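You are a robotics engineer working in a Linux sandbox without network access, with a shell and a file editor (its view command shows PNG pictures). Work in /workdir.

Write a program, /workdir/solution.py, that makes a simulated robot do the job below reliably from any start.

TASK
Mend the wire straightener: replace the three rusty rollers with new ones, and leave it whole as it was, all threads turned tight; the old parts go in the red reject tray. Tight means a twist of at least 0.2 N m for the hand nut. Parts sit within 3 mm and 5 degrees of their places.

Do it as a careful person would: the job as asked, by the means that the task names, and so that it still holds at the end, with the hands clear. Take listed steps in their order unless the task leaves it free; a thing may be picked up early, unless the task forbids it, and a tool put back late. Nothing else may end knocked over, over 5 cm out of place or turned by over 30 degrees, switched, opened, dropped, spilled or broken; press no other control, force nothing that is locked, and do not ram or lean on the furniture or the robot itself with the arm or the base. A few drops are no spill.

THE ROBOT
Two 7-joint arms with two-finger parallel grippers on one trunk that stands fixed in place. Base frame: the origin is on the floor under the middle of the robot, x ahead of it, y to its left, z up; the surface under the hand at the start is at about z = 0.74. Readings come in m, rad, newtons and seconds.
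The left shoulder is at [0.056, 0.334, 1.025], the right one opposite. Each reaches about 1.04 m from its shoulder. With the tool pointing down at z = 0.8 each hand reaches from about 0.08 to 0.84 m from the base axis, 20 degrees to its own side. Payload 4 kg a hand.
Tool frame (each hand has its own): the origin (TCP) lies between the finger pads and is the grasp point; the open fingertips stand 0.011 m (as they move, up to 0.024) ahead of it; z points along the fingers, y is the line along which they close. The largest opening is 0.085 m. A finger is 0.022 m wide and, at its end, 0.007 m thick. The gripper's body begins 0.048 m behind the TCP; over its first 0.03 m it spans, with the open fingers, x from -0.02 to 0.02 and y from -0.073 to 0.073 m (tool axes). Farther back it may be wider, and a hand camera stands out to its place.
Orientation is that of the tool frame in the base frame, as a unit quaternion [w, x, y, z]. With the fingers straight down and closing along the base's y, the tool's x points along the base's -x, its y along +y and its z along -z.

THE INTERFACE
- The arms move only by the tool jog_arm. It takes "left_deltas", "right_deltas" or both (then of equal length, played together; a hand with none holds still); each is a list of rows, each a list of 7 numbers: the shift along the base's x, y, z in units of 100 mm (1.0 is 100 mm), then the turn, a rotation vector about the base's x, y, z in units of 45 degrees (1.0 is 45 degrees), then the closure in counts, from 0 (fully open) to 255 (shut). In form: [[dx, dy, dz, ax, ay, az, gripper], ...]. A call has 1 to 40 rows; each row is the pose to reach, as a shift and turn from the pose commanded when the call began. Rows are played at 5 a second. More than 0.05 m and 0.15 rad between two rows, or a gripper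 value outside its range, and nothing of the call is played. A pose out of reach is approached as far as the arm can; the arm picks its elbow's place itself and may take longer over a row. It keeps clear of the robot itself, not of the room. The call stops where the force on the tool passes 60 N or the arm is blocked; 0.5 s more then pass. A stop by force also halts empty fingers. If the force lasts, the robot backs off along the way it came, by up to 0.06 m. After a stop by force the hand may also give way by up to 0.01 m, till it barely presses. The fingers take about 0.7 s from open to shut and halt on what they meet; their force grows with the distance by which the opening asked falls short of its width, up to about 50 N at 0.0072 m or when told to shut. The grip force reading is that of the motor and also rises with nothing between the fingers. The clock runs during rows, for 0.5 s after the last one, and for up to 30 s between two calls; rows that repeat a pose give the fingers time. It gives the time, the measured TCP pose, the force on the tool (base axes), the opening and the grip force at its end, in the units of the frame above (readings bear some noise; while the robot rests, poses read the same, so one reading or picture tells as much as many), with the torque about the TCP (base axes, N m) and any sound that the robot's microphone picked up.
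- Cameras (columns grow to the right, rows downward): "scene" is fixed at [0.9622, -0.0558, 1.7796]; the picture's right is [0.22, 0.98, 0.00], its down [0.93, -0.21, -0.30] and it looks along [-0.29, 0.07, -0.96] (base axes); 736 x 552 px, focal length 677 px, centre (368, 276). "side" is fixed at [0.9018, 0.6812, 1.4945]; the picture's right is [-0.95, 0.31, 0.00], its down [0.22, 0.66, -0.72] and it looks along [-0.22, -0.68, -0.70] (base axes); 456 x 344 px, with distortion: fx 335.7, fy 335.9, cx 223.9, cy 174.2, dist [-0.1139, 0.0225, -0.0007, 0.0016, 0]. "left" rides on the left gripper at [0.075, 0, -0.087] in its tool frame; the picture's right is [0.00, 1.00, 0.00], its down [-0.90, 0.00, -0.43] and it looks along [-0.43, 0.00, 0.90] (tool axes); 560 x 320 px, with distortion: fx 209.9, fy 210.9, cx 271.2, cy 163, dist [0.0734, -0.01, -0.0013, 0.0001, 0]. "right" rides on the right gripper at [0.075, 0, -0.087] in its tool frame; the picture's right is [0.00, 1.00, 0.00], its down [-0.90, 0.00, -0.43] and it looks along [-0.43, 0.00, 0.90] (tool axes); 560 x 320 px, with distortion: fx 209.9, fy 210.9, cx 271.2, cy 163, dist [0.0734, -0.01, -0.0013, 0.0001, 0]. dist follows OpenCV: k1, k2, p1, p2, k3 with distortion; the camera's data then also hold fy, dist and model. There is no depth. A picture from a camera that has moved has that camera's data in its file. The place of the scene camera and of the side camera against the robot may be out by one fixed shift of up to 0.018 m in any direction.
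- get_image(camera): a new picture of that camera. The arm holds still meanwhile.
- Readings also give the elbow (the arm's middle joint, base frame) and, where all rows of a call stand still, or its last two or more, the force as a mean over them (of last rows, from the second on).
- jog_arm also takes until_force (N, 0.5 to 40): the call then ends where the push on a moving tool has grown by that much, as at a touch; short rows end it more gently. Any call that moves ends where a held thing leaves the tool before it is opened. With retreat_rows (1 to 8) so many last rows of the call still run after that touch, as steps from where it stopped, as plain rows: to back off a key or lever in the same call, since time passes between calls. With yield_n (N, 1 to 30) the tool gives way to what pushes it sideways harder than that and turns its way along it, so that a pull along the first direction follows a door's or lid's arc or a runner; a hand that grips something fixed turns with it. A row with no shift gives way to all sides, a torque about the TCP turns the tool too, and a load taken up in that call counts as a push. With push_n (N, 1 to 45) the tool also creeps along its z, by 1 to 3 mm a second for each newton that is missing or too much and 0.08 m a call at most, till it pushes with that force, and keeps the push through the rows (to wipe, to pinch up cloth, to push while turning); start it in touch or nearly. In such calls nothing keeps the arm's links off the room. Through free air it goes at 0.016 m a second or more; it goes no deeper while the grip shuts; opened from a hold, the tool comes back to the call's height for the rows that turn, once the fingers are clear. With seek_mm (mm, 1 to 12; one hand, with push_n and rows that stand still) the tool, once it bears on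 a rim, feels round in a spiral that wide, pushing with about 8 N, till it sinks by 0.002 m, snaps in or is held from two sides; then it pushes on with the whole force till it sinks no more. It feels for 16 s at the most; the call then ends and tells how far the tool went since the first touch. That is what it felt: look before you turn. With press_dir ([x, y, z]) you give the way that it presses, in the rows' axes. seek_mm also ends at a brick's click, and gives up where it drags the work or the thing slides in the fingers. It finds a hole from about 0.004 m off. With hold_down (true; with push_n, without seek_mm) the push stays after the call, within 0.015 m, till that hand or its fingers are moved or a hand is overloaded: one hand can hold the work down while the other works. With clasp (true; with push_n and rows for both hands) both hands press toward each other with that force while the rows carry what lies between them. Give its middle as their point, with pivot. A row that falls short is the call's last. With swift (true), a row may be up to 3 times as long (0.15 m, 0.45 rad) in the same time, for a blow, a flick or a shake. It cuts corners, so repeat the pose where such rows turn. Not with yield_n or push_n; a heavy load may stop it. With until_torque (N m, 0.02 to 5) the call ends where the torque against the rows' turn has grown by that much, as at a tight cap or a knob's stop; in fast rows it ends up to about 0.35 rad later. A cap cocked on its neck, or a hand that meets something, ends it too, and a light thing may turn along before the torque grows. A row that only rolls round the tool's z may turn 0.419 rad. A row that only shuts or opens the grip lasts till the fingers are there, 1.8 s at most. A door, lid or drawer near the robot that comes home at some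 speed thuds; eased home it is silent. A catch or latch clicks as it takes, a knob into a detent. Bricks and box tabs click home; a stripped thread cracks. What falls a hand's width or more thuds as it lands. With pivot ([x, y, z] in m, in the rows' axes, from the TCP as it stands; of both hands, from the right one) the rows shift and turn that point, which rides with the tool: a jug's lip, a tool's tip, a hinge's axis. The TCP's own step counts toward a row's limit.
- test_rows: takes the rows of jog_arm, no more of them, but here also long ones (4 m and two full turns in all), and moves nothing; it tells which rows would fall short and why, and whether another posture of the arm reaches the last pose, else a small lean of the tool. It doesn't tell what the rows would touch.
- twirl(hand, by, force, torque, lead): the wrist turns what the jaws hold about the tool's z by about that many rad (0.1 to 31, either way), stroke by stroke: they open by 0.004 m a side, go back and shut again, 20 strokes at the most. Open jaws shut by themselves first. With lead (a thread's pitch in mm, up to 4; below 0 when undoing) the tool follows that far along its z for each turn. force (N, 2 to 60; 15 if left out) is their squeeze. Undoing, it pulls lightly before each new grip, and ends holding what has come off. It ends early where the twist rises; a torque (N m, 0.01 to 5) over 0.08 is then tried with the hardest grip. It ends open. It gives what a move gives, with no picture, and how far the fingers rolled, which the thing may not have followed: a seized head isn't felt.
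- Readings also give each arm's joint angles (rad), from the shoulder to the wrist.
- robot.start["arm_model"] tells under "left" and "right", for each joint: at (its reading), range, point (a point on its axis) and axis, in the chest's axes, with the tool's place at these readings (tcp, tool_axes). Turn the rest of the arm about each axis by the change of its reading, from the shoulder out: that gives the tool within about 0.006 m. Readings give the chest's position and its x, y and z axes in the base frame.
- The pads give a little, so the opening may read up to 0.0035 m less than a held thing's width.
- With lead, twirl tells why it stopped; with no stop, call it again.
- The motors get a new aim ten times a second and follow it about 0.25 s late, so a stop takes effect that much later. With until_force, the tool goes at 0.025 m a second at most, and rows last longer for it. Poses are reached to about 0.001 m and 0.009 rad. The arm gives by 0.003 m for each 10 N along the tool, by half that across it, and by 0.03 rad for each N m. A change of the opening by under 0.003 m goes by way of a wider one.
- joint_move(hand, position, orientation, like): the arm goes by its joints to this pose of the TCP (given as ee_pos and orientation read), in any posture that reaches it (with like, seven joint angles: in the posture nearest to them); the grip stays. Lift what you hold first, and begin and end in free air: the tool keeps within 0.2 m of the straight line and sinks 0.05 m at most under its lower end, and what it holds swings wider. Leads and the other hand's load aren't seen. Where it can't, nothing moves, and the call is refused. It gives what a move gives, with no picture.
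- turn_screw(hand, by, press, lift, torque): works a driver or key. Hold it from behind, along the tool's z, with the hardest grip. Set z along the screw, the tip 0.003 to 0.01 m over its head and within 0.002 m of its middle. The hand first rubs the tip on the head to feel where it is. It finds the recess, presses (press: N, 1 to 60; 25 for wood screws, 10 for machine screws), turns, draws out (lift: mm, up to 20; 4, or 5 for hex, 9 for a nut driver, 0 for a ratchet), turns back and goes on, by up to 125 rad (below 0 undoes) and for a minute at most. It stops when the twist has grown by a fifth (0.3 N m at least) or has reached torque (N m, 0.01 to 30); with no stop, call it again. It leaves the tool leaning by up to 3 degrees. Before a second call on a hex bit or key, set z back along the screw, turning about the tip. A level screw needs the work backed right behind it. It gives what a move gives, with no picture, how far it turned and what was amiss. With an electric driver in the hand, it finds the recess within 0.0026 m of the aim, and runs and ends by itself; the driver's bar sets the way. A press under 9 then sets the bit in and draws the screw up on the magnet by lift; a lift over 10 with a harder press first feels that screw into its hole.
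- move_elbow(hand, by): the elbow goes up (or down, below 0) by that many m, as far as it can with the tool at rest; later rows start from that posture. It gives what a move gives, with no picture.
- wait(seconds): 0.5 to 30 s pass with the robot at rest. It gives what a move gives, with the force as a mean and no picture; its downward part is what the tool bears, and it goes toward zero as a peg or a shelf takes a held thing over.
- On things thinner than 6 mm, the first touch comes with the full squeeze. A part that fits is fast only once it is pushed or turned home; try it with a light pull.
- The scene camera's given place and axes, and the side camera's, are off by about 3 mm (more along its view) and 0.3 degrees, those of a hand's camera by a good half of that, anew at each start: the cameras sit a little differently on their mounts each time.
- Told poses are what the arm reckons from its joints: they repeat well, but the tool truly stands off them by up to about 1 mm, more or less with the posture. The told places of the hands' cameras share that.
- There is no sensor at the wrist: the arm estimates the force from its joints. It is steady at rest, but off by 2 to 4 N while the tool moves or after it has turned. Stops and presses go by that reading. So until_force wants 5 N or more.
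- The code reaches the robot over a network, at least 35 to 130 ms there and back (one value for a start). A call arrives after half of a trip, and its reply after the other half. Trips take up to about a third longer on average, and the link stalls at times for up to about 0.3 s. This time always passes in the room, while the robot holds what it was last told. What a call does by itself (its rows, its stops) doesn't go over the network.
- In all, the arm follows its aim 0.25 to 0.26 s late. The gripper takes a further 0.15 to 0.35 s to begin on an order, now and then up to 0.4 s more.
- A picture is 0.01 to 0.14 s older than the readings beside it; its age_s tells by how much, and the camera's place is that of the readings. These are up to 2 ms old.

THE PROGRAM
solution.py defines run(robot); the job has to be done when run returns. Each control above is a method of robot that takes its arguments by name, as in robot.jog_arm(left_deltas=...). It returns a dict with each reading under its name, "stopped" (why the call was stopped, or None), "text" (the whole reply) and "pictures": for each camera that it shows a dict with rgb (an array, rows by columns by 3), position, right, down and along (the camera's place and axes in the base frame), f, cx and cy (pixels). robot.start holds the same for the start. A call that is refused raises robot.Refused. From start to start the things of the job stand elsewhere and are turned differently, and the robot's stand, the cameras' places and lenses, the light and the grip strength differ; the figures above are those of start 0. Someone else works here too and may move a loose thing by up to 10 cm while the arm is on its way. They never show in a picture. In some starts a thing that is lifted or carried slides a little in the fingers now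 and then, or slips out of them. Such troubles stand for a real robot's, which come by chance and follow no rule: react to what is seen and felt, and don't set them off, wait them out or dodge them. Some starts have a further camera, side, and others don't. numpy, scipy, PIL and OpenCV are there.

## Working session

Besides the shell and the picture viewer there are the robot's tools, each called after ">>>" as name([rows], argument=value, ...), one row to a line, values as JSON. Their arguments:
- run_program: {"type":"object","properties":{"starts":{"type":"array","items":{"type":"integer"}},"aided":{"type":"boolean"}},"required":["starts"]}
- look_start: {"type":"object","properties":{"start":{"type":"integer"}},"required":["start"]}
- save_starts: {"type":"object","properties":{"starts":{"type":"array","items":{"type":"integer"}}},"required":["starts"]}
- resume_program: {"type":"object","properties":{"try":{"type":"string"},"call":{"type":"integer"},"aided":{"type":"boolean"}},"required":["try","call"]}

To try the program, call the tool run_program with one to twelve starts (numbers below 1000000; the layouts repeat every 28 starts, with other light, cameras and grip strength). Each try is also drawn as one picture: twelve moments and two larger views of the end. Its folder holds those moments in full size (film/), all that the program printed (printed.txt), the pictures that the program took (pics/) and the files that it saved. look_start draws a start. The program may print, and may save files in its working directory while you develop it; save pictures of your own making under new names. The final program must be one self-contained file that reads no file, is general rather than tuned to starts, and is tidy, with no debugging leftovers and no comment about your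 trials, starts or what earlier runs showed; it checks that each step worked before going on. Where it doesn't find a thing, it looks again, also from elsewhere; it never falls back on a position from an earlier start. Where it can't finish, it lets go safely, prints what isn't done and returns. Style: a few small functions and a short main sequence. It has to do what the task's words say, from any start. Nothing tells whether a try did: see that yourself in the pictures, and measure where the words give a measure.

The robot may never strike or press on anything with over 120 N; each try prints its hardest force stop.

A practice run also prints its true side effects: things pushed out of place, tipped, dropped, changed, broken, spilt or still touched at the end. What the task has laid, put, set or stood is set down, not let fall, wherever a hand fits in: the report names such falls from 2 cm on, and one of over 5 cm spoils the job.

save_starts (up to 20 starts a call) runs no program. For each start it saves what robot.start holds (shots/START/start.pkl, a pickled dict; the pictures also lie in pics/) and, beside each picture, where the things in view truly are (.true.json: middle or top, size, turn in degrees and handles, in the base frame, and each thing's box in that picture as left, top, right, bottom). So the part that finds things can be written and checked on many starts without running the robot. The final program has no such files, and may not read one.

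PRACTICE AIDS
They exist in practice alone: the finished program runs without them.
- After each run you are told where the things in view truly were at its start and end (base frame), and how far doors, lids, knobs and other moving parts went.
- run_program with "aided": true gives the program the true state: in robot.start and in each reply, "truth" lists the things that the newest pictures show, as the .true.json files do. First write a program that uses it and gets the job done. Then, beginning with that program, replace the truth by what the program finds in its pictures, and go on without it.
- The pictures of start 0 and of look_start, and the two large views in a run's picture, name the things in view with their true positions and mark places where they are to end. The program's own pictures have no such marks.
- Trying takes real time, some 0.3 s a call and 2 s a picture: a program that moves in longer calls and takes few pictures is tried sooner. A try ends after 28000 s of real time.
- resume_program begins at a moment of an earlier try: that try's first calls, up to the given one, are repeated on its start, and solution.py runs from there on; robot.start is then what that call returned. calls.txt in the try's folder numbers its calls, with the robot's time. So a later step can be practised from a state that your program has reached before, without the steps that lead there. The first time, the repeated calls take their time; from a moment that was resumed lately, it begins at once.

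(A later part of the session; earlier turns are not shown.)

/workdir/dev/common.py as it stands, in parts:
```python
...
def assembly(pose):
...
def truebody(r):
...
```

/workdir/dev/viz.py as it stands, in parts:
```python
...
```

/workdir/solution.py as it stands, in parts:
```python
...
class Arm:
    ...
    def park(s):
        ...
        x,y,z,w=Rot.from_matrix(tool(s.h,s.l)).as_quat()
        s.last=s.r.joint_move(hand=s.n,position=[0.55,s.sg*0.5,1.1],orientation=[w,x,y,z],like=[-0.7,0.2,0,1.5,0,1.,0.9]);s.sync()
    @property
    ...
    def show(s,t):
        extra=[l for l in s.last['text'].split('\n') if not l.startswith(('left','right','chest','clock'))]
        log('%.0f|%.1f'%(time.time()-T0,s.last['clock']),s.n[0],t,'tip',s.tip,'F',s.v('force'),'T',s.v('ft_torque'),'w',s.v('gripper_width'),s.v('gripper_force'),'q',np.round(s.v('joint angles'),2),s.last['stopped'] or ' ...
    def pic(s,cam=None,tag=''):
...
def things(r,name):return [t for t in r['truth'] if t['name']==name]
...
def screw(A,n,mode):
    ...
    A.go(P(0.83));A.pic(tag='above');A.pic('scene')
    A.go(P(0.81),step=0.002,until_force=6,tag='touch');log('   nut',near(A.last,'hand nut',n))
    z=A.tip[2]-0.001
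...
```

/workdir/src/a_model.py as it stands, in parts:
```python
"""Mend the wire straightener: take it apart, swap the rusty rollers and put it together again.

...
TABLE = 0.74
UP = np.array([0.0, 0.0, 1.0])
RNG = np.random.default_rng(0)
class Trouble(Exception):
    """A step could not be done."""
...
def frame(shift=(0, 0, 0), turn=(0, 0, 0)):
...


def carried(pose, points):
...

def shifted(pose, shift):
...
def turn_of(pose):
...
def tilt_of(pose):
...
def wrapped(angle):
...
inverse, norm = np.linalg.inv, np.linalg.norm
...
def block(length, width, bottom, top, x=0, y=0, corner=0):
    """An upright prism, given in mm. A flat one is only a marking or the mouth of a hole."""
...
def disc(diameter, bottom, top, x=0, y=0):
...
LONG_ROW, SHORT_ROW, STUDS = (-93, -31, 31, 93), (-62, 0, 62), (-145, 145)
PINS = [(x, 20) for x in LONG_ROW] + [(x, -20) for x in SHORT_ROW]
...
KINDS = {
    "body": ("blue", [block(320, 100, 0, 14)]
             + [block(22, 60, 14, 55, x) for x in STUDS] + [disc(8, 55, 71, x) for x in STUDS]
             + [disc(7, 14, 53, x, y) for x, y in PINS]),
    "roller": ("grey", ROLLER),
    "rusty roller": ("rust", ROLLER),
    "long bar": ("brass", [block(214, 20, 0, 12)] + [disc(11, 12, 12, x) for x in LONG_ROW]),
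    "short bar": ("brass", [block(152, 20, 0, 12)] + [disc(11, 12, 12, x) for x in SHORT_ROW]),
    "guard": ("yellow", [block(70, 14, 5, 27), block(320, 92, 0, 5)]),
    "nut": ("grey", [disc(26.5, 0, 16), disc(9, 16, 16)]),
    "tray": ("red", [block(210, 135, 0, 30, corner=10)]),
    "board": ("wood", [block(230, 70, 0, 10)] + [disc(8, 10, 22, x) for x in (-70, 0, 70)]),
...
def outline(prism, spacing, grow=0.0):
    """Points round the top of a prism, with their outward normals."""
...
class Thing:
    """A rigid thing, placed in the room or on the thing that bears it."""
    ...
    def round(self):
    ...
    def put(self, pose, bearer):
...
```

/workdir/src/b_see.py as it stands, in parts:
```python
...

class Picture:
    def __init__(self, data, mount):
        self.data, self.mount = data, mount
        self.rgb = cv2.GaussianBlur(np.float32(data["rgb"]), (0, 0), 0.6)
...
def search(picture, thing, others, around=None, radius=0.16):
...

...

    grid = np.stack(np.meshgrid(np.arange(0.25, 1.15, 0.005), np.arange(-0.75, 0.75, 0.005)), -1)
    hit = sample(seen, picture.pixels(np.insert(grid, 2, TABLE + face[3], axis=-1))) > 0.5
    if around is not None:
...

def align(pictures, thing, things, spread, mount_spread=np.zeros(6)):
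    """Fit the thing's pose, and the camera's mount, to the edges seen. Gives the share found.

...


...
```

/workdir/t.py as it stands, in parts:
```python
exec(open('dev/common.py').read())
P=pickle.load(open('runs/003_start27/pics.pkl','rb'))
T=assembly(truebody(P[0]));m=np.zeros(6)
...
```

View /workdir/v/a.png

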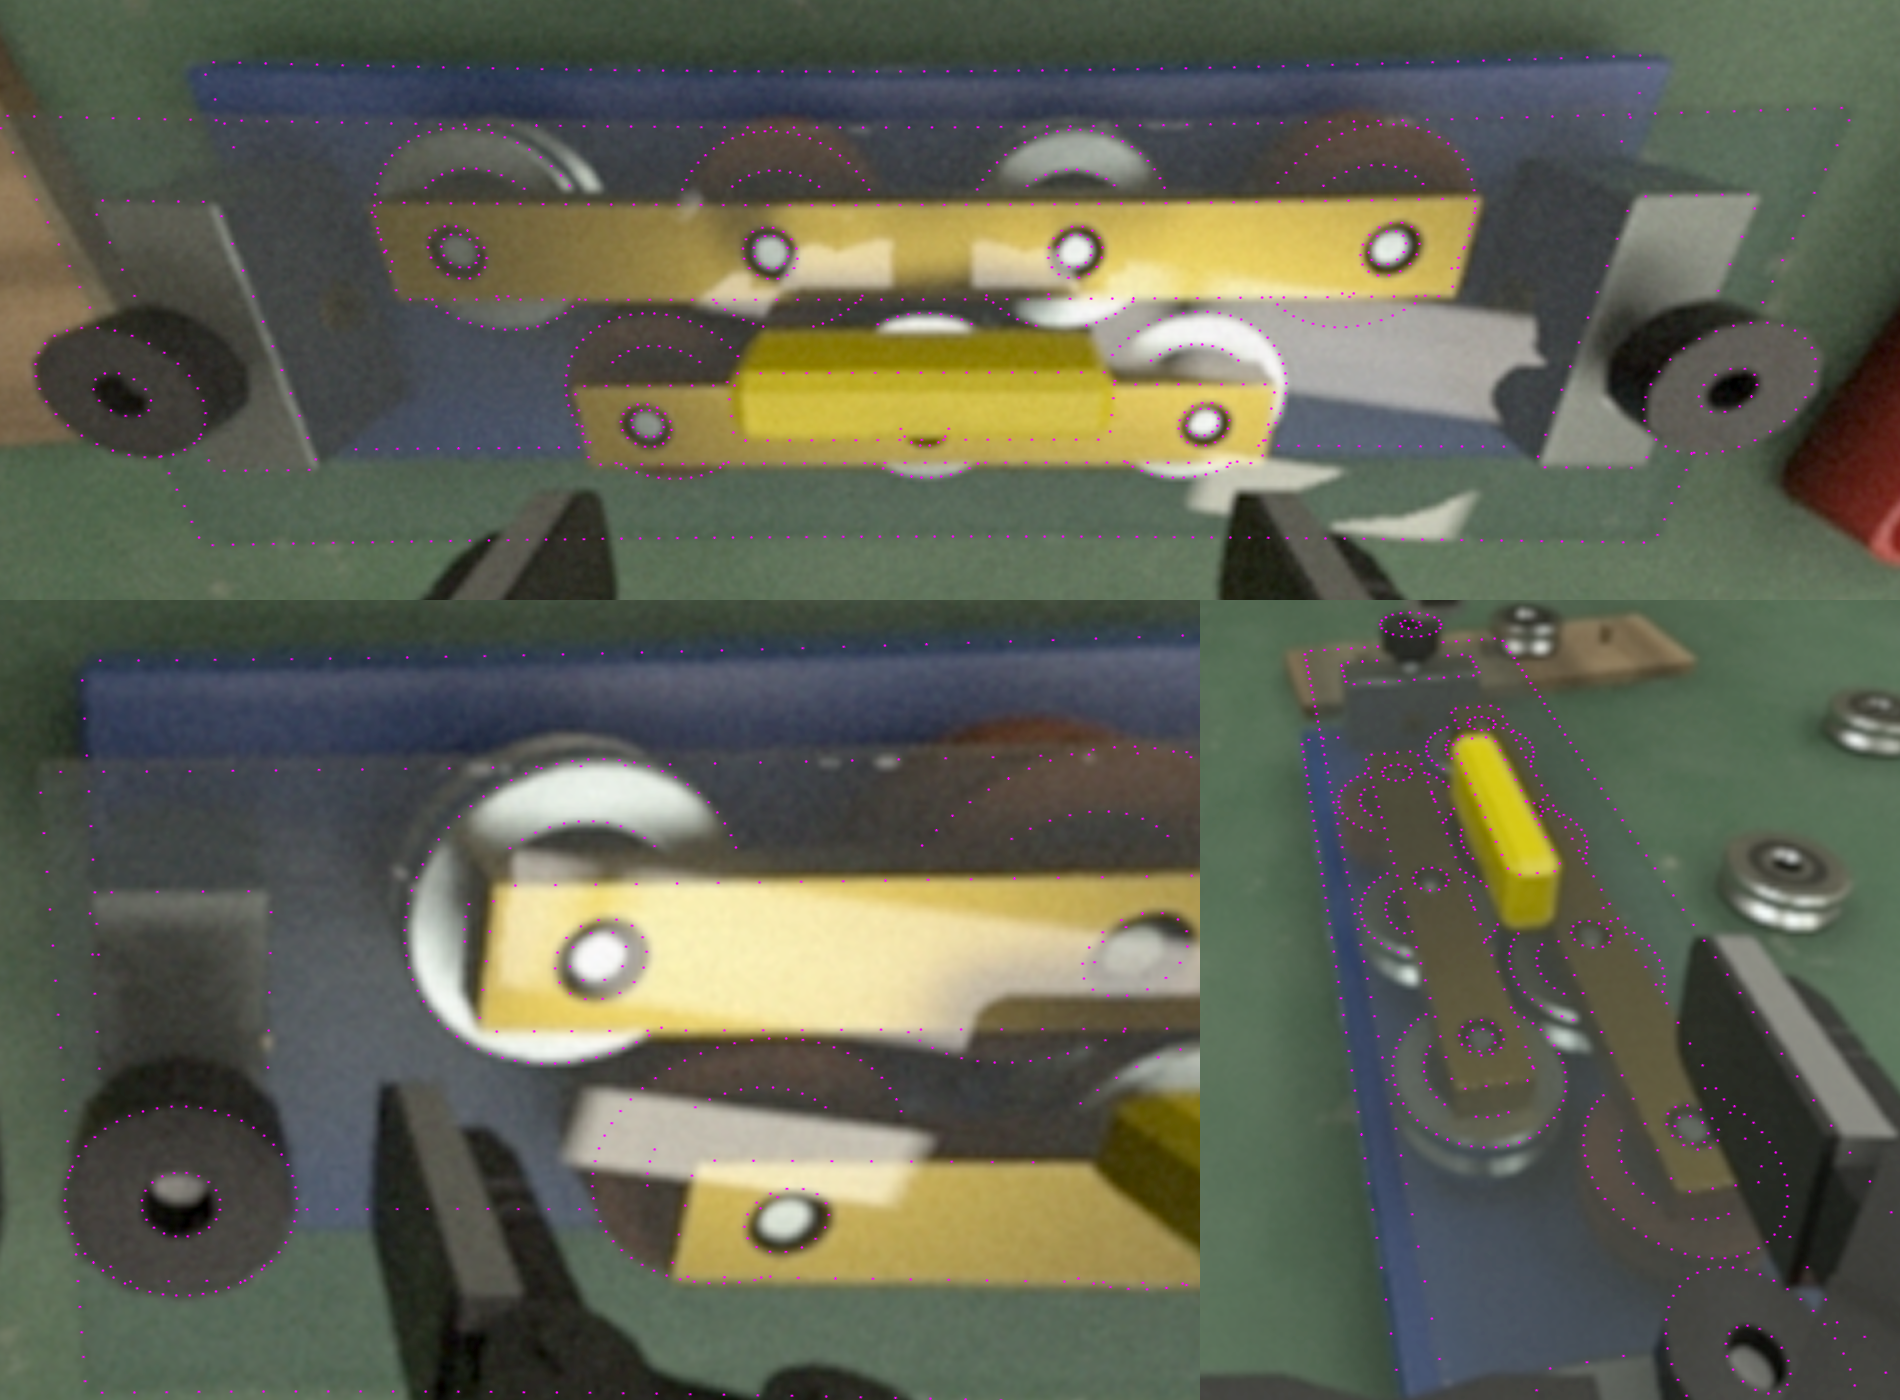

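```bash
cd /workdir; sed -i 's/block(320, 100, 0, 14)/block(320, 100, 0, 18)/; s/block(22, 60, 14, 55, x)/block(24, 60, 18, 55, x)/; s/disc(7, 14, 53, x, y)/disc(7, 18, 53, x, y)/; s/block(70, 14, 5, 27)/block(68, 12, 5, 28)/; s/disc(9, 16, 16)/disc(8.4, 16, 16)/' src/a_model.py
python3 - <<'E'
s=open('/workdir/src/a_model.py').read()
s=s.replace('''[block(210, 135, 0, 30, corner=10)]),''','''[block(210, 135, 30, 30, corner=10), block(204, 129, 0, 4)]
             + [block(4, 135, 0, 30, x) for x in (-103, 103)]
             + [block(210, 4, 0, 30, 0, y) for y in (-65, 65)]),''')
open('/workdir/src/a_model.py','w').write(s)
E
cat > src/c_arm.py <<'E'
# ---------------------------------------------------------------- arms

WIDE_OPEN = 0.0853
WRIST = np.array([0, 0, -0.31])
DOWNWARD = frame(turn=[np.pi, 0, 0])


class Slipped(Exception):
    """The part is not in the fingers."""


def fingertip(width):
    """How far the fingertips stand ahead of the TCP at this opening."""
    return np.sqrt(0.05715 ** 2 - (width / 2 - 0.0049) ** 2) - 0.0325


def tool(position, heading, lean):
    """The tool with its camera toward the heading and its fingers leaning out that way."""
    return frame(position, UP * heading) @ frame(turn=[0, -lean, 0]) @ DOWNWARD


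def hand_prisms(width):
    half, tip = 500 * width, 1000 * fingertip(width)
    prisms = [block(40, 146, -78, -48), disc(90, -150, -70), disc(104, -370, -150),
              block(30, 44, -130, -72, -52), block(44, 44, -128, -80, 85), block(60, 100, -200, -140, 60)]
    for side in (-1, 1):
        prisms += [block(22, 7, tip - 38, tip, 0, side * (half + 3.5)),
                   block(15, 12, tip - 38, tip - 14, 0, side * (half + 6)),
                   block(36, 28, -60, tip - 40, 0, side * (half + 17))]
    return prisms


class Arm(Thing):
    """A hand: its measured pose, the pose last commanded (aim) and its camera's mount."""

    def __init__(self, robot, name):
        super().__init__("hand", np.eye(4))
        side = 1 if name == "left" else -1
        self.robot, self.name = robot, name
        self.shoulder = np.array([0.06, 0.33 * side, 1.025])
        self.home = tool([0.55, 0.5 * side, 1.1], -0.5 * side, 0.6)
        self.mount, self.opening = np.zeros(6), WIDE_OPEN
        self.note(robot.start)
        self.aim = self.place

    @property
    def prisms(self):
        return hand_prisms(self.read("gripper_width"))

    def read(self, reading):
        return np.array(self.reply[f"{self.name}_{reading}"])

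    def note(self, reply):
        self.reply = reply
        turn = Rotation.from_quat(np.roll(self.read("orientation"), -1))
        self.place = frame(self.read("ee_pos"), turn.as_rotvec())

    def picture(self):
        self.note(self.robot.get_image(camera=self.name))
        return Picture(self.reply["pictures"][self.name], self.mount)

    def bearing(self, pose):
        return np.arctan2(*(pose[:3, 3] - self.shoulder)[1::-1])

    def stretch(self, pose):
        return norm(carried(pose, WRIST) - self.shoulder)

    def spelled(self, pose):
        """A pose as position, swing from upright, and heading within the wrist's range."""
        swing = np.cross(-UP, pose[:3, 2]) / np.sinc(tilt_of(pose) / np.pi)
        ahead = (frame(turn=-swing) @ pose)[:2, 0]
        heading = self.bearing(pose) + wrapped(np.arctan2(ahead[1], ahead[0]) - self.bearing(pose))
        return np.array([*pose[:3, 3], *swing[:2], heading])

    def roll(self, pose):
        return self.spelled(pose)[5] - self.bearing(pose)

    def reaches(self, pose, most=0.718):
        outward = pose[:2, 2] @ [np.cos(self.bearing(pose)), np.sin(self.bearing(pose))]
        return 0.33 < self.stretch(pose) < most and outward > -0.25

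    def line(self, start, end, step=0.04):
        a, b = self.spelled(start), self.spelled(end)
        count = int(max(norm((b - a)[:3]) / step, norm((b - a)[3:]) / 0.12)) + 1
        return [frame(v[:3], [*v[3:5], 0]) @ tool((0, 0, 0), v[5], 0)
                for v in np.linspace(a, b, count + 1)[1:]]

    def play(self, poses, **options):
        """Go through the poses. Gives the reason if the move was stopped."""
        closure = 255 * (1 - self.opening / WIDE_OPEN)
        for first in range(0, len(poses), 40):
            some = poses[first:first + 40]
            rows = np.array([[*(pose - self.aim)[:3, 3] * 10,
                              *turn_of(pose @ inverse(self.aim)) / (np.pi / 4), closure] for pose in some])
            self.note(self.robot.jog_arm(**{f"{self.name}_deltas": rows.tolist()}, **options))
            stopped, self.aim = self.reply["stopped"], some[-1]
            if stopped and "until_force" in options:
                self.aim = shifted(self.aim, UP * (self.pose - self.aim)[2, 3])
            elif stopped or "push_n" in options or norm((self.pose - self.aim)[:3, 3]) > 0.008:
                self.aim = self.pose
            if stopped:
                return stopped
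        return None

    def grip(self, opening):
        self.opening = opening
        self.play([self.aim])

    def settle(self, pose):
        """Go to a pose nearby and take out the error that the arm reports there."""
        self.play(self.line(self.aim, pose, 0.02))
        if norm((pose - self.pose)[:2, 3]) > 0.0004 or norm(turn_of(pose @ inverse(self.pose))) > 0.004:
            self.play(self.line(self.aim, pose @ inverse(self.pose) @ self.aim))

    def rise(self, height, step=0.015, **options):
        return self.play(self.line(self.aim, shifted(self.aim, UP * height), step), **options)

    def lower(self, depth):
        """Go down gently until something bears the hand."""
        return self.rise(-depth, 0.003, until_force=8)


# ---------------------------------------------------------------- planning

# kind: (width in the fingers, opening to come down with, fingertips' height over its foot)
GRIPS = {"roller": (0.044, 0.055, 0.002), "rusty roller": (0.044, 0.055, 0.002),
         "long bar": (0.02, 0.031, 0.0025), "short bar": (0.02, 0.031, 0.0025),
         "guard": (0.014, 0.035, 0.008), "nut": (0.026, 0.037, 0.0025)}
LEANS = (0, 0.2, 0.35, 0.5, 0.65, 0.8, 0.95)
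HOVER = 0.055


class Job:
    """The robot and all that is known of the things on the table."""

    def __init__(self, robot):
        self.robot = robot
        self.arms = [Arm(robot, "left"), Arm(robot, "right")]
        self.scene_mount = np.zeros(6)
        self.bare = None
        self.body, self.tray, self.board, self.sheet = (
            Thing(kind, np.eye(4)) for kind in ("body", "tray", "board", "sheet"))
        self.things = self.arms + [self.body, self.tray, self.board, self.sheet]
        self.rollers = [self.fitted("roller", x, y, 24) for x, y in PINS]
        self.bars = [self.fitted("long bar", 0, 20, 42), self.fitted("short bar", 0, -20, 42)]
        self.guard = self.fitted("guard", 0, 0, 55)
        self.nuts = [self.fitted("nut", x, 0, 60) for x in STUDS]
        self.spares = [Thing("roller", np.eye(4)) for _ in range(3)]
        self.things += self.spares

    def fitted(self, kind, *seat):
        self.things.append(Thing(kind, frame(np.array(seat) / 1000), self.body))
        return self.things[-1]

    def apart_from(self, *things):
        return [other for other in self.things if other not in things and other.bearer not in things]

    def load(self, arm):
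        return next((thing for thing in self.things if thing.bearer is arm), None)


def cloud(prisms):
    return np.vstack([skin(prism) for prism in prisms])


def gap(points, things):
    """The least distance from the points to the things, if it is under 0.06."""
    least = 0.06
    for thing in things:
        size = max(norm(abs(p[:2]) + p[4:6]) + abs(p[2:4]).max() for p in thing.prisms)
        near = points[norm(points - thing.pose[:3, 3], axis=1) < size + 0.08]
        if len(near):
            least = min(least, thing.distance(near).min() - 0.012 * (thing.kind == "sheet"))
    return least


def hand_gap(job, arm, part, pose):
    """How freely the opened hand stands at a pose, the part itself aside."""
    points = carried(pose, HAND_CLOUDS[part.kind])
    return gap(points, job.apart_from(arm, part)) if points[:, 2].min() > TABLE else -1.0


HAND_CLOUDS = {kind: cloud(hand_prisms(grip[1])) for kind, grip in GRIPS.items()}


def hold(part, lean, higher=0.0):
    """The tool's pose in the part's axes when it grips the part with that lean."""
    width, _, height = GRIPS[part.kind]
    pad = height + higher + 0.010 * np.cos(lean) + 0.011 * np.sin(lean)
    return tool(UP * pad, 0, lean) @ frame([0, 0, 0.010 - fingertip(width)])


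def workable(arm, pose):
    return (arm.reaches(pose) and arm.reaches(shifted(pose, UP * HOVER), 0.722)
            and abs(arm.roll(pose)) < 2.81)


def effort(arm, pose):
    return 2 * tilt_of(pose) + 0.2 * abs(arm.roll(pose)) + 2 * arm.stretch(pose)


def stance(job, arm, part, where, grip, turns):
    """The best (cost, tool pose) that holds the part at a place, turned one of so many ways."""
    poses = [where @ frame(turn=UP * turn) @ grip for turn in np.arange(turns) * 2 * np.pi / turns]
    best = np.inf, None
    for pose in sorted((p for p in poses if workable(arm, p)), key=lambda p: effort(arm, p)):
        if effort(arm, pose) < best[0]:
            room = hand_gap(job, arm, part, pose)
            cost = effort(arm, pose) + 200 * max(0.005 - room, 0)
            if room > 0.0015 and cost < best[0]:
                best = cost, pose
    return best


def choose_grip(job, part, goal=None, arms=None, leans=LEANS):
    """The best (cost, arm, tool pose, grip) to take the part so that it can go to the goal."""
    best = np.inf, None, None, None
    turns = 36 if part.round else 1
    heights = (0, 0.003, 0.006) if part.kind.endswith("roller") else (0,)
    for higher, lean, arm, flip in itertools.product(heights, leans, arms or job.arms,
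                                                     (0,) if part.round else (0, np.pi)):
        grip = frame(turn=UP * flip) @ hold(part, lean, higher)
        cost, pose = stance(job, arm, part, part.pose, grip, turns)
        cost += 300 * higher
        if goal is not None and cost < best[0]:
            cost += stance(job, arm, part, goal, grip, turns)[0]
        if cost < best[0]:
            best = cost, arm, pose, grip
    return best


def free_places(job, part, arm):
    """Bare places on the table for the part that the arm holds, the handiest first."""
    grip, foot = inverse(part.place), cloud(part.prisms)
    yaw = turn_of(part.pose)[2]
    places = [frame([x, y, TABLE], UP * (yaw + turn)) for x in np.arange(0.32, 0.95, 0.03)
              for y in np.arange(-0.66, 0.67, 0.03) for turn in np.arange(-2.4, 2.5, 0.4)]
    places = [place for place in places if arm.reaches(place @ grip, 0.69)]
    places.sort(key=lambda place: norm((place - part.pose)[:3, 3])
                + 0.08 * norm(turn_of(place @ inverse(part.pose))))
    for room in (0.05, 0.025):
        for place in places:
            points = carried(place, foot)
            cells = (points[None, :, :2] - GRID[0, 0]) / 0.005
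            if sample(job.bare, cells).min() > 0.5 and gap(points, job.apart_from(arm)) > room:
                yield place


def tray_places(job, part, arm):
    for x, y in itertools.product((0, -0.058, 0.058, -0.03, 0.03), (0, -0.02, 0.02)):
        place = job.tray.pose @ frame([x, y, 0.004])
        if gap(carried(place, cloud(part.prisms)) + UP * 0.008, job.apart_from(arm)) > 0.006:
            yield place


def routes(arm, goal):
    """Ways from the hand's pose to the goal, as lists of corners, the shortest first."""
    direct = arm.line(arm.aim, goal)
    ways = [[goal]]
    for height in max(arm.aim[2, 3], goal[2, 3]) + np.array([0, 0.015, 0.03, 0.05, 0.08, 0.12, 0.2]):
        above = [shifted(pose, UP * (height - pose[2, 3])) for pose in (arm.aim, goal)]
        ways += [above[:1] + [goal], above[1:] + [goal], above + [goal]]
    for size in np.linspace(0.02, 0.25, 300):
        picks = np.sort(RNG.integers(len(direct), size=RNG.integers(1, 3)))
        ways.append([shifted(direct[k], size * RNG.uniform([-1, -1, -0.2], 1)) for k in picks] + [goal])
    return sorted(ways, key=lambda way: 0.03 * len(way) + norm(
        np.diff([pose[:3, 3] for pose in [arm.aim] + way], axis=0) * [1, 1, 2], axis=1).sum())


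def travel(job, arm, goal):
    """Move through free air, clear of all things, with the other arm out of the way."""
    for other in job.arms:
        if other is not arm and goal is not arm.home and norm(other.aim - other.home) > 0.05:
            travel(job, other, other.home)
    load, others = job.load(arm), job.apart_from(arm)
    points = cloud(arm.prisms + hand_prisms(max(arm.opening, arm.read("gripper_width")))[6:])
    if load:
        points = np.vstack([points, carried(load.place, cloud(load.prisms))])

    def room(pose):
        return min(gap(carried(pose, points), others), carried(pose, points)[:, 2].min() - TABLE)

    needed = min(0.012, room(arm.aim) - 0.002, room(goal) - 0.002)
    for way in routes(arm, goal):
        legs = list(zip([arm.aim] + way, way))
        fine = [pose for leg in legs for pose in arm.line(*leg, 0.015)]
        if all(arm.reaches(pose, 0.728) for pose in fine) and all(room(pose) > needed for pose in fine):
            stopped = arm.play([pose for leg in legs for pose in arm.line(*leg) + [leg[1]]])
            check_grip(job, arm)
            if stopped:
                raise Trouble(f"the {arm.name} arm was stopped on its way ({stopped})")
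            return
    raise Trouble(f"no clear way for the {arm.name} arm")


def check_grip(job, arm):
    part = job.load(arm)
    if part and arm.read("gripper_width") < GRIPS[part.kind][0] - 0.005:
        part.put(levelled(part.pose), None)
        arm.grip(GRIPS[part.kind][1])
        raise Slipped


def levelled(pose):
    return frame([*pose[:2, 3], TABLE], UP * np.arctan2(pose[1, 0], pose[0, 0]))


def go_home(job):
    for arm in job.arms:
        if norm(arm.aim - arm.home) > 0.05:
            travel(job, arm, arm.home)


E
python3 - <<'E'
s=open('/workdir/src/b_see.py').read()
s=s.replace('''    grid = np.stack(np.meshgrid(np.arange(0.25, 1.15, 0.005), np.arange(-0.75, 0.75, 0.005)), -1)
''','').replace('(grid','(GRID')
s=s.replace('''

class Picture:''','''GRID = np.stack(np.meshgrid(np.arange(0.25, 1.15, 0.005), np.arange(-0.75, 0.75, 0.005)), -1)


class Picture:''',1)
open('/workdir/src/b_see.py','w').write(s)
E
cat > src/d_find.py <<'E'
# ---------------------------------------------------------------- finding

# How far a pose may be out before a look: three shifts and three turns, in the thing's axes.
ON_TABLE = (0.005, 0.005, 0.0007, 0.003, 0.003, 0.03)
ON_SEAT = (0.002, 0.002, 0.003, 0.02, 0.03, 0.01)
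ASKEW = (0.004, 0.004, 0.005, 0.2, 0.2, 0.03)
IN_HAND = (0.003, 0.0003, 0.0015, 0.005, 0.04, 0.006)
WELL_SEEN = 0.4


def scene_picture(job):
    return Picture(job.robot.get_image(camera="scene")["pictures"]["scene"], job.scene_mount)


def spot(job, picture, thing, around=None):
    """Search one picture for a thing that lies on the table, and note its pose if it is there."""
    pose, share = search(picture, thing, job.apart_from(thing), around)
    if share < 0.55:
        return False
    if pose[:3, 0] @ thing.pose[:3, 0] < 0 and thing is not job.sheet:
        pose = pose @ frame(turn=UP * np.pi)
    thing.put(pose, None)
    return True


def overlook(job, point, height, arms=None):
    """Bring a hand's camera over a point of the table. Gives the arm, or None if none gets there."""
    views = []
    for arm, lean, back, up in itertools.product(arms or job.arms, LEANS, (0, 0.05, 0.1), (0, 0.08, 0.16)):
        heading = arm.bearing(frame(point))
        pose = frame([*point[:2], TABLE], UP * heading) @ tool([-back, 0, height + up], 0, lean)
        if arm.reaches(pose):
            views.append((abs(lean - 0.2) + 8 * back + 5 * up + arm.stretch(pose), arm, pose))
    for _, arm, pose in sorted(views, key=lambda view: view[0]):
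        if gap(carried(pose, cloud(hand_prisms(WIDE_OPEN))), job.apart_from(*job.arms)) > 0.02:
            travel(job, arm, pose)
            return arm
    return None


def find(job, thing, around=None):
    """Look for a thing with the scene camera, then with the hands from several places."""
    go_home(job)
    if spot(job, scene_picture(job), thing, around):
        return
    sweep = [np.array([x, y, TABLE]) for y in (0.35, 0, -0.35) for x in (0.55, 0.85)]
    for point in ([] if around is None else [around]) + sweep:
        arm = overlook(job, point, 0.22)
        if arm and spot(job, arm.picture(), thing):
            return
    raise Trouble(f"cannot find the {thing.kind}")


def look(job, arm, thing, picture=None):
    """Measure a thing on the table with the hand's camera. False if it is not where it was."""
    picture, before = picture or arm.picture(), thing.pose
    thing.put(levelled(before), None)
    if align([picture], thing, job.things, ON_TABLE) < WELL_SEEN:
        thing.put(before, None)
        if not spot(job, picture, thing, before[:3, 3]):
            find(job, thing, before[:3, 3])
        return False
    return norm((thing.pose - before)[:2, 3]) < 0.02


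def look_from_two_sides(job, arm, part):
    """Measure a part that may lie on or against something. False if it is not where it was."""
    pictures, before = [arm.picture()], part.pose
    inward = (arm.shoulder - arm.aim[:3, 3]) * [1, 1, 0]
    for shift in (0.06 * arm.aim[:3, 1], -0.06 * arm.aim[:3, 1], 0.1 * inward):
        pose = shifted(arm.aim, shift * [1, 1, 0] + UP * 0.01)
        if arm.reaches(pose) and gap(carried(pose, cloud(arm.prisms)), job.apart_from(arm)) > 0.012:
            travel(job, arm, pose)
            pictures.append(arm.picture())
            break
    align(pictures, job.board, job.things, ON_TABLE)
    if align(pictures, part, job.things, ASKEW) < WELL_SEEN:
        part.put(before, None)
        if not spot(job, pictures[-1], part, before[:3, 3]):
            find(job, part, before[:3, 3])
        return False
    return True


def unfold(job):
    """Lift both hands clear of the table's things and bring the arms into their home posture."""
    for arm in job.arms:
        arm.rise(1.12 - arm.pose[2, 3], 0.04)
    for arm in job.arms:
        turn = np.roll(Rotation.from_rotvec(turn_of(arm.home)).as_quat(), 1)
        arm.note(job.robot.joint_move(hand=arm.name, position=arm.home[:3, 3].tolist(),
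                                      orientation=turn.tolist(), like=[-0.7, 0.2, 0, 1.5, 0, 1, 0.9]))
        arm.aim = arm.home


def calibrate(job, arm):
    """Learn how the hand's camera sits, from views of the straightener with the wrist rolled."""
    points = cloud(arm.prisms)
    for height, back, aside in itertools.product((0.15, 0.2, 0.25), (0, 0.04, 0.08, 0.12, 0.16),
                                                 (0, 0.05, -0.05, 0.1, -0.1)):
        over = frame(job.body.pose[:3, 3], UP * arm.bearing(job.body.pose))
        views = [over @ tool([-back, aside, height], roll, 0) for roll in (-1.7, 0, 1.7)]
        if all(arm.reaches(view) and gap(carried(view, points), [job.sheet]) > 0.02 for view in views):
            break
    pictures = []
    for view in views[::1 if arm.roll(arm.aim) < 0 else -1]:
        travel(job, arm, view)
        pictures.append(arm.picture())
    align(pictures, job.body, job.things, (0.008, 0.008, 0, 0, 0, 0.02))
    if align(pictures, job.body, job.things, ON_TABLE, [0.002] * 3 + [0.003] * 3) < WELL_SEEN:
        raise Trouble("cannot make out the straightener from near")


def survey(job):
    """Find all things, and the bare parts of the table."""
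    find(job, job.body)
    find(job, job.sheet)
    pictures = [scene_picture(job)] + [arm.picture() for arm in job.arms]
    fits = []
    for pose in (job.body.pose, job.body.pose @ frame(turn=UP * np.pi)):
        job.body.put(pose, None)
        fits.append((align(pictures[:1], job.body, job.things, ON_TABLE), job.body.pose))
    job.body.put(max(fits, key=lambda fit: fit[0])[1], None)
    for arm in job.arms:
        calibrate(job, arm)
    align(pictures[:1], job.body, job.things, np.zeros(6), [0.01] * 3 + [0.003] * 3)
    for thing in [job.sheet, job.tray, job.board] + job.spares:
        if not spot(job, pictures[0], thing):
            find(job, thing)
    ground = np.insert(GRID, 2, TABLE, axis=-1)
    bare = sum(sample(picture.coloured("table"), picture.pixels(ground)) for picture in pictures)
    bare = cv2.morphologyEx(np.uint8(bare > 0.5), cv2.MORPH_CLOSE, np.ones((5, 5)))
    job.bare = cv2.erode(bare, np.ones((9, 9)))


def rusty_rollers(job):
    """Tell the three rusty rollers from the others by their colour, once they lie bare."""
    for height in (0.16, 0.2, 0.13):
        arm = overlook(job, job.body.pose[:3, 3], height)
        picture = arm.picture()
        if look(job, arm, job.body, picture):
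            ring = outline(disc(36, 18, 18), 0.003)[0]
            rings = picture.pixels(np.array([carried(roller.pose, ring) for roller in job.rollers]))
            redness = np.median(sample(picture.tint[..., 0], rings), axis=1)
            order = np.argsort(-redness)
            if redness[order[2]] - redness[order[3]] > 0.08:
                for k in order[:3]:
                    job.rollers[k].kind = "rusty roller"
                return [job.rollers[k] for k in sorted(order[:3])]
    raise Trouble("cannot tell which three rollers are rusty")


E
cat > src/e_work.py <<'E'
# ---------------------------------------------------------------- handling

# How far above its seat a part first meets the pins or studs.
ENTRY = {"roller": 0.030, "long bar": 0.012, "short bar": 0.012, "guard": 0.016, "nut": 0.004}


def lies_clear(job, part):
    return gap(carried(part.pose, cloud(part.prisms)), job.apart_from(part, *job.arms)) > 0.006


def reach_for(job, part, goal, arms, leans):
    """Hover over the part and measure it, following it if it has moved. Gives arm, pose and grip."""
    for _ in range(5):
        _, arm, pose, grip = choose_grip(job, part, goal, arms, leans)
        if arm is None:
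            return None, None, None
        arm.opening = WIDE_OPEN
        travel(job, arm, shifted(pose, UP * HOVER))
        if part.bearer or lies_clear(job, part):
            stays = look(job, arm, part.bearer or part)
        else:
            stays = look_from_two_sides(job, arm, part)
        if stays:
            _, arm, pose, grip = choose_grip(job, part, goal, [arm], leans)
            if arm:
                return arm, pose, grip
    raise Trouble(f"cannot get a clear view of the {part.kind}")


def take(job, part, goal=None, arms=None, leans=LEANS):
    """Pick the part up so that it can go to the goal, by way of the table if need be."""
    for _ in range(3):
        arm, pose, grip = reach_for(job, part, goal, arms, leans)
        direct = arm is not None
        if not direct:
            arm, pose, grip = reach_for(job, part, None, None, LEANS)
        if arm is None:
            break
        flat = tilt_of(part.pose) < 0.1
        arm.opening = GRIPS[part.kind][1]
        travel(job, arm, shifted(pose, UP * 0.035))
        arm.rise(-0.035, 0.005, until_force=15)
        arm.settle(pose)
        arm.grip(0)
        part.put(pose @ inverse(grip), arm)
        part.place[1, 3] = 0
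        arm.rise(HOVER, 0.01)
        check_grip(job, arm)
        if direct and (flat or goal is None):
            return arm
        set_down(job, arm, part, None)
    raise Trouble(f"no hand can take the {part.kind}")


def let_go(arm, part, pose, bearer):
    part.put(pose, bearer)
    arm.grip(GRIPS[part.kind][1])
    arm.rise(HOVER)


def carry_over(job, arm, part, places, height):
    """Carry the part to hover over the first of the places where the hand has room."""
    for place in places:
        pose = stance(job, arm, part, place, inverse(part.place), 36 if part.round else 1)[1]
        if pose is not None:
            travel(job, arm, shifted(pose, UP * height))
            return pose @ part.place
    raise Trouble(f"no room to put the {part.kind}")


def set_down(job, arm, part, tray):
    """Set the held part down in the tray, or on a bare place of the table."""
    for _ in range(4):
        places = (tray_places if tray else free_places)(job, part, arm)
        place = carry_over(job, arm, part, places, 0.042 if tray else 0.025)
        picture = arm.picture()
        align([picture], part, job.things, IN_HAND)
        if tray and not look(job, arm, tray, picture):
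            continue
        arm.play(arm.line(arm.aim, shifted(place, UP * 0.022) @ inverse(part.place), 0.02))
        arm.lower(0.028)
        check_grip(job, arm)
        if part.pose[2, 3] < place[2, 3] + 0.005:
            return let_go(arm, part, place, tray)
        arm.rise(0.03)
    raise Trouble(f"cannot set the {part.kind} down")


def slide_on(job, arm, part, seat):
    """Lower the held part, which hovers over a seat of the body, onto it. True if it went home."""
    picture = arm.picture()
    align([picture], part, job.things, IN_HAND)
    if not look(job, arm, job.body, picture):
        return False
    goal, above = job.body.pose @ seat, ENTRY[part.kind] + 0.004
    arm.settle(shifted(goal, UP * above) @ inverse(part.place))
    arm.lower(above + 0.003)
    if part.pose[2, 3] > goal[2, 3] + 0.002:
        arm.play([arm.aim] * 2, push_n=8, seek_mm=3, press_dir=[0, 0, -1])
    check_grip(job, arm)
    if part.pose[2, 3] < goal[2, 3] + 0.002:
        return True
    arm.rise(goal[2, 3] + HOVER - part.pose[2, 3])
    return False


def sits_right(job, arm, part):
    """Whether the hand's camera shows the part on its seat."""
    arm.grip(WIDE_OPEN)
    picture = arm.picture()
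    look(job, arm, job.body, picture)
    seen = align([picture], part, job.things, ON_SEAT)
    return seen > WELL_SEEN and norm((part.place - part.seat)[:3, 3]) < 0.003 and tilt_of(part.place) < 0.05


def lay_aside(job, part):
    set_down(job, take(job, part), part, None)
    return True


def reject(job, part):
    set_down(job, take(job, part, job.tray.pose @ frame(UP * 0.025)), part, job.tray)
    return True


def refit(job, part):
    arm = take(job, part, job.body.pose @ part.seat)
    for _ in range(3):
        place = carry_over(job, arm, part, [job.body.pose @ part.seat], HOVER)
        if slide_on(job, arm, part, inverse(job.body.pose) @ place):
            let_go(arm, part, job.body.pose @ part.seat, job.body)
            if not sits_right(job, arm, part):
                return False
            part.place = part.seat
            return True
    set_down(job, arm, part, None)
    return False


# ---------------------------------------------------------------- nuts

RISE_PER_RAD = 0.00125 / (2 * np.pi)
THREAD = 38.0            # rad from the seat to where the thread ends
LIGHT_GRIP = 0.023       # spins a free nut and slips on a seated one
TIGHT = 0.42             # N m


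class Turner:
    """Turns a nut about its stud in strokes, with the hand leaning where its reach calls for it."""

    def __init__(self, job, nut):
        self.job, self.nut, self.height = job, nut, 0.0
        plans = []
        for self.lean, self.arm in itertools.product((0, 0.35, 0.5, 0.65), job.arms):
            for free, rolls in itertools.groupby(np.linspace(-2.8, 2.8, 57), self.has_room):
                rolls = list(rolls)
                if free and len(rolls) > 8:
                    worth = rolls[-1] - rolls[0] - self.lean - self.arm.stretch(self.pose(rolls[0]))
                    plans.append((worth, self.lean, self.arm, rolls[0], rolls[-1]))
        if not plans:
            raise Trouble("no hand can turn the nut")
        _, self.lean, self.arm, self.low, self.high = max(plans, key=lambda plan: plan[0])
        self.roll = self.low

    def place(self, roll):
        stud = self.job.body.pose @ self.nut.seat
        return frame(stud[:3, 3] + UP * self.height, UP * (self.arm.bearing(stud) + roll))

    def pose(self, roll):
        return self.place(roll) @ hold(self.nut, self.lean)

    def has_room(self, roll):
        pose = self.pose(roll)
        return workable(self.arm, pose) and hand_gap(self.job, self.arm, self.nut, pose) > 0.0015

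    def turn(self, roll, opening):
        """Set the fingers and swing to that roll, following the thread if they hold the nut."""
        if opening != self.arm.opening:
            self.arm.grip(opening)
        poses = []
        count = int(abs(roll - self.roll) / (0.14 if self.lean else 0.4)) + 1
        for step in np.linspace(self.roll, roll, count + 1)[1:]:
            if opening <= LIGHT_GRIP:
                self.height = np.clip(self.height + (step - self.roll) * RISE_PER_RAD, 0, 0.009)
            self.roll = step
            poses.append(self.pose(step))
        stopped = self.arm.play(poses)
        if stopped or self.arm.read("gripper_width") < LIGHT_GRIP + 0.0007:
            raise Trouble(f"the nut could not be turned ({stopped or 'it is not in the fingers'})")

    def comes_off(self):
        before = self.arm.pose[2, 3]
        self.arm.rise(0.004)
        if self.arm.pose[2, 3] > before + 0.0028:
            return True
        self.arm.rise(-0.004)
        return False

    def twists(self, steps, opening):
        for _ in range(steps):
            self.turn(self.roll - 0.06, opening)
            yield self.arm.read("ft_torque")[2]

    def tighten(self):
        """Turn on in small steps with a firm grip. True once the twist has risen to TIGHT."""
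        self.turn(min(self.high, self.low + 1.3), GRIPS["nut"][1])
        idle, felt = np.mean(list(self.twists(5, GRIPS["nut"][1]))[1:]), []
        for twist in self.twists(int((self.roll - self.low) / 0.06), 0):
            felt.append(twist - idle)
            if len(felt) > 3 and np.mean(felt[-3:]) > TIGHT:
                return True
        return False


def unscrew(job, nut):
    if nut.bearer is None:
        return True
    turner = Turner(job, nut)
    arm, opening = turner.arm, GRIPS["nut"][1]
    arm.opening = WIDE_OPEN
    turner.roll = (turner.low + turner.high) / 2
    travel(job, arm, shifted(turner.pose(turner.roll), UP * HOVER))
    if not look(job, arm, job.body):
        return False
    arm.opening = opening
    arm.play(arm.line(arm.aim, turner.pose(turner.roll), 0.012))
    for _ in range(int(1.5 * THREAD / (turner.high - turner.low)) + 1):
        turner.turn(turner.low, opening)
        turner.turn(turner.high, 0)
        if turner.height > 0.85 * THREAD * RISE_PER_RAD and turner.comes_off():
            nut.put(arm.pose @ inverse(hold(nut, turner.lean)), arm)
            arm.rise(0.03)
            set_down(job, arm, nut, None)
            return True
    raise Trouble("the nut does not come off")


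def screw_on(job, nut):
    turner = Turner(job, nut)
    arm, opening = take(job, nut, None, [turner.arm], [turner.lean]), GRIPS["nut"][1]
    turner.roll, turner.height = (turner.low + turner.high) / 2, THREAD * RISE_PER_RAD
    for _ in range(3):
        travel(job, arm, shifted(turner.pose(turner.roll), UP * (HOVER - turner.height)))
        if slide_on(job, arm, nut, inverse(job.body.pose) @ turner.place(turner.roll)):
            break
    else:
        set_down(job, arm, nut, None)
        return False
    nut.put(job.body.pose @ nut.seat, job.body)
    arm.grip(opening)
    arm.play(arm.line(arm.aim, turner.pose(turner.roll)))
    for _ in range(int(1.5 * THREAD / (turner.high - turner.low)) + 2):
        turner.turn(turner.low, LIGHT_GRIP)
        if turner.height == 0 and turner.tighten():
            let_go(arm, nut, nut.pose, job.body)
            if sits_right(job, arm, nut):
                return True
            break
        turner.turn(turner.high, opening)
    raise Trouble("the nut does not go tight on its seat")


# ---------------------------------------------------------------- the job

def persist(step, job, part):
    """Do a step, and do it anew if it did not work out or the part slipped from the fingers."""
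    for _ in range(5):
        try:
            if step(job, part):
                return
        except Slipped:
            find(job, part, part.pose[:3, 3])
    raise Trouble(f"{step.__name__} keeps failing for the {part.kind}")


def take_apart(job):
    for nut in job.nuts:
        persist(unscrew, job, nut)
    for part in [job.guard] + job.bars:
        persist(lay_aside, job, part)


def swap_rollers(job):
    rusty, spares = rusty_rollers(job), list(job.spares)
    for old in rusty:
        persist(reject, job, old)
    for old in rusty:
        new = min(spares, key=lambda spare: choose_grip(job, spare, job.body.pose @ old.seat)[0])
        spares.remove(new)
        new.seat = old.seat
        persist(refit, job, new)


def put_together(job):
    for part in job.bars + [job.guard]:
        persist(refit, job, part)
    for nut in job.nuts:
        persist(screw_on, job, nut)


def run(robot):
    job = Job(robot)
    steps = [unfold, survey, take_apart, swap_rollers, put_together, go_home]
    for done, step in enumerate(steps):
        try:
            step(job)
        except (Trouble, robot.Refused) as trouble:
            print(f"Stopped: {trouble}. Not done:", ", ".join(s.__name__ for s in steps[done:]))
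            return
    print("The rollers are replaced and the straightener is whole and tight.")
E
cat > dev/layouts.py <<'E'
exec(open('dev/common.py').read())
out={};ims=[]
for i in range(28):
    best=None
    cands=[(pickle.load(open(d+'/pics.pkl','rb'))[0]['pictures']['scene'],i) for d in glob.glob(f'runs/004_start{i}')]+[(pickle.load(open(f'shots/{j}/start.pkl','rb'))['pictures']['scene'],j) for j in (i,)]
    data,j=cands[0]
    th={}
    for f in glob.glob(f'shots/{j}/pics/*.true.json'):
        for t in json.load(open(f))['things']: th[(t['name'],tuple(t['centre']))]=t
    th=list(th.values());tb=truebody({'truth':th})
    m=np.zeros(6);pic=Picture(data,m);T=assembly(np.eye(4));p,s=search(pic,T[0],[]);fits=[]
    for q in (p,p@frame(turn=UP*np.pi)):
        T[0].put(q,None);fits.append((align([pic],T[0],T,(0.005, 0.005, 0.0007, 0.003, 0.003, 0.03)),T[0].pose))
    fits.sort(key=lambda f:-f[0]);e=inverse(tb)@fits[0][1]
    o=['body %.2f q %.2f/%.2f e %s %.1f'%(s,fits[0][0],fits[1][0],(e[:2,3]*1000).round(),np.degrees(turn_of(e)[2]))]
    T[0].put(tb,None);o.append('%.2f %s'%(align([pic],T[0],T,np.zeros(6),[0.01]*3+[0.003]*3),(m[:3]*1000).round()));L={'body':tb}
    new=[t for t in th if t['name']=='grooved roller' and t['centre'][2]<.765];L['new']=new
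    for k in ('sheet','tray','board','roller','roller','roller','roller'):
        t=Thing(k,np.eye(4));p,s=search(pic,t,T);t.put(p,None);T.append(t);L[k]=p
        o.append('%s %.2f'%(k[:2],s)+('/%.0f'%(1000*min(norm(p[:2,3]-n['centre'][:2]) for n in new)) if k=='roller' else ''))
    print(i,*o,L['sheet'][:2,3],round(np.degrees(np.arctan2(L['sheet'][1,0],L['sheet'][0,0]))));out[i]=L
pickle.dump(out,open('dev/layouts.pkl','wb'))
E
python3 dev/layouts.py
```

```text
0 body 0.74 q 0.78/0.49 e [3. 8.] 0.1 0.79 [ 3.  7. -8.] sh 0.77 tr 1.00 bo 1.00 ro 1.00/0 ro 1.00/1 ro 1.00/1 ro 0.62/888 [0.5  0.18] 93
1 body 0.74 q 0.82/0.50 e [7. 5.] 0.2 0.82 [-2.  9.  1.] sh 0.67 tr 1.00 bo 1.00 ro 1.00/2 ro 1.00/3 ro 0.95/3 ro 0.05/117 [ 0.49 -0.09] 72
2 body 0.73 q 0.81/0.52 e [ -1. -11.] 0.2 0.83 [-9. -6. 10.] sh 0.74 tr 1.00 bo 0.89 ro 1.00/1 ro 1.00/1 ro 0.58/505 ro 0.56/739 [0.43 0.11] 95
3 body 0.73 q 0.79/0.49 e [-10.  -4.] 0.3 0.79 [ 6.  8. -2.] sh 0.58 tr 1.00 bo 1.00 ro 1.00/3 ro 1.00/1 ro 1.00/2 ro 0.63/505 [0.4  0.07] 109
4 body 0.76 q 0.81/0.52 e [8. 3.] 0.6 0.81 [-5.  4. -4.] sh 0.59 tr 1.00 bo 0.99 ro 1.00/1 ro 0.84/4 ro 0.62/8 ro 0.55/283 [0.85 0.12] -93
5 body 0.74 q 0.80/0.51 e [ 2. 17.] -0.1 0.80 [-14.   6.  -2.] sh 0.69 tr 1.00 bo 1.00 ro 1.00/4 ro 1.00/5 ro 1.00/3 ro 0.52/527 [0.46 0.14] 88
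6 body 0.78 q 0.82/0.48 e [ 2. -9.] -0.3 0.82 [-5. -8. -1.] sh 0.68 tr 1.00 bo 1.00 ro 1.00/2 ro 1.00/0 ro 1.00/1 ro 0.54/338 [0.41 0.03] 89
7 body 0.73 q 0.76/0.42 e [6. 3.] 0.4 0.78 [-5. -1. 10.] sh 0.66 tr 1.00 bo 1.00 ro 1.00/0 ro 1.00/3 ro 0.99/3 ro 0.60/152 [0.42 0.02] 89
8 body 0.69 q 0.80/0.60 e [-14.  -7.] 0.4 0.80 [14.  2.  6.] sh 0.88 tr 1.00 bo 1.00 ro 1.00/0 ro 1.00/1 ro 1.00/0 ro 0.39/692 [ 0.52 -0.01] 92
9 body 0.76 q 0.81/0.59 e [-9. -1.] 0.3 0.82 [ 2. -8. -2.] sh 0.73 tr 1.00 bo 1.00 ro 1.00/1 ro 1.00/1 ro 1.00/1 ro 0.51/790 [ 0.44 -0.13] 90
10 body 0.74 q 0.81/0.56 e [12.  2.] -0.2 0.81 [-9.  1.  2.] sh 0.47 tr 1.00 bo 1.00 ro 1.00/1 ro 1.00/3 ro 0.70/297 ro 0.67/6 [ 0.48 -0.1 ] 103
11 body 0.75 q 0.81/0.59 e [ 4. -7.] 0.3 0.82 [-5. -7. -3.] sh 0.85 tr 1.00 bo 1.00 ro 1.00/3 ro 1.00/1 ro 1.00/1 ro 0.19/774 [0.5  0.03] 91
12 body 0.71 q 0.80/0.59 e [  3. -10.] -0.3 0.80 [ 4. -8.  1.] sh 0.86 tr 1.00 bo 1.00 ro 1.00/4 ro 1.00/6 ro 0.82/1 ro 0.61/853 [ 0.52 -0.02] 94
13 body 0.70 q 0.84/0.56 e [-5. -0.] 0.0 0.84 [ 3. -4.  5.] sh 0.78 tr 1.00 bo 1.00 ro 1.00/1 ro 1.00/2 ro 1.00/2 ro 0.60/797 [0.42 0.01] 87
14 body 0.73 q 0.76/0.52 e [12. -1.] 0.6 0.75 [-10.   5.  -3.] sh 0.87 tr 1.00 bo 0.97 ro 1.00/2 ro 1.00/1 ro 0.74/1 ro 0.61/748 [ 0.42 -0.04] 87
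15 body 0.74 q 0.78/0.55 e [ 1. -0.] -0.2 0.78 [-1.  1.  0.] sh 0.82 tr 1.00 bo 0.99 ro 1.00/2 ro 1.00/1 ro 1.00/3 ro 0.54/709 [ 0.92 -0.11] -86
16 body 0.76 q 0.84/0.65 e [  1. -10.] 0.0 0.84 [ 0. -9.  3.] sh 0.71 tr 1.00 bo 1.00 ro 1.00/2 ro 1.00/1 ro 0.94/2 ro 0.18/350 [ 0.51 -0.19] 84
17 body 0.75 q 0.84/0.57 e [11.  7.] 0.6 0.84 [-8.  8. -4.] sh 0.72 tr 1.00 bo 0.87 ro 1.00/1 ro 1.00/2 ro 0.57/949 ro 0.34/263 [0.44 0.01] 80
18 body 0.75 q 0.82/0.56 e [7. 8.] 0.4 0.82 [-6.  5. -1.] sh 0.75 tr 1.00 bo 1.00 ro 1.00/3 ro 1.00/1 ro 1.00/2 ro 0.60/637 [0.49 0.  ] 86
19 body 0.71 q 0.81/0.52 e [6. 1.] 0.5 0.81 [-4.  5.  2.] sh 0.56 tr 1.00 bo 1.00 ro 1.00/1 ro 1.00/0 ro 1.00/1 ro 0.66/653 [ 0.43 -0.18] 92
20 body 0.76 q 0.78/0.52 e [-1. 11.] -0.5 0.77 [  1. -10.   1.] sh 0.82 tr 1.00 bo 1.00 ro 1.00/2 ro 1.00/2 ro 1.00/3 ro 0.71/1052 [ 0.96 -0.02] -85
21 body 0.77 q 0.78/0.50 e [-1. -6.] -0.7 0.79 [-4.  1. -7.] sh 0.87 tr 1.00 bo 0.99 ro 1.00/2 ro 1.00/2 ro 0.83/3 ro 0.71/338 [ 0.49 -0.09] 87
22 body 0.67 q 0.48/0.47 e [-51. -10.] 179.4 0.82 [-4. -6. 12.] sh 0.56 tr 1.00 bo 1.00 ro 1.00/2 ro 1.00/1 ro 1.00/2 ro 0.72/226 [0.42 0.02] 91
23 body 0.76 q 0.78/0.41 e [6. 3.] 0.3 0.78 [-6.  2.  0.] sh 0.60 tr 1.00 bo 0.98 ro 1.00/2 ro 1.00/1 ro 0.68/4 ro 0.55/485 [0.42 0.08] 92
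24 body 0.50 q 0.47/0.43 e [-89.   2.] 179.3 0.83 [-14.   2.   3.] sh 0.85 tr 1.00 bo 0.88 ro 1.00/1 ro 1.00/1 ro 0.56/914 ro 0.57/1005 [0.52 0.11] 91
25 body 0.72 q 0.78/0.54 e [5. 0.] -0.7 0.78 [-6.  1.  5.] sh 0.76 tr 1.00 bo 1.00 ro 1.00/2 ro 1.00/1 ro 1.00/2 ro 0.58/743 [0.41 0.14] 90
26 body 0.75 q 0.81/0.53 e [-1. -3.] -0.1 0.81 [-1. -3.  3.] sh 0.78 tr 1.00 bo 0.95 ro 1.00/1 ro 1.00/2 ro 0.56/811 ro 0.19/134 [0.46 0.01] 89
27 body 0.75 q 0.83/0.64 e [ 1. -3.] -0.1 0.83 [-3. -3.  1.] sh 0.68 tr 1.00 bo 0.88 ro 1.00/1 ro 1.00/3 ro 0.33/711 ro 0.10/337 [0.81 0.1 ] -101
```

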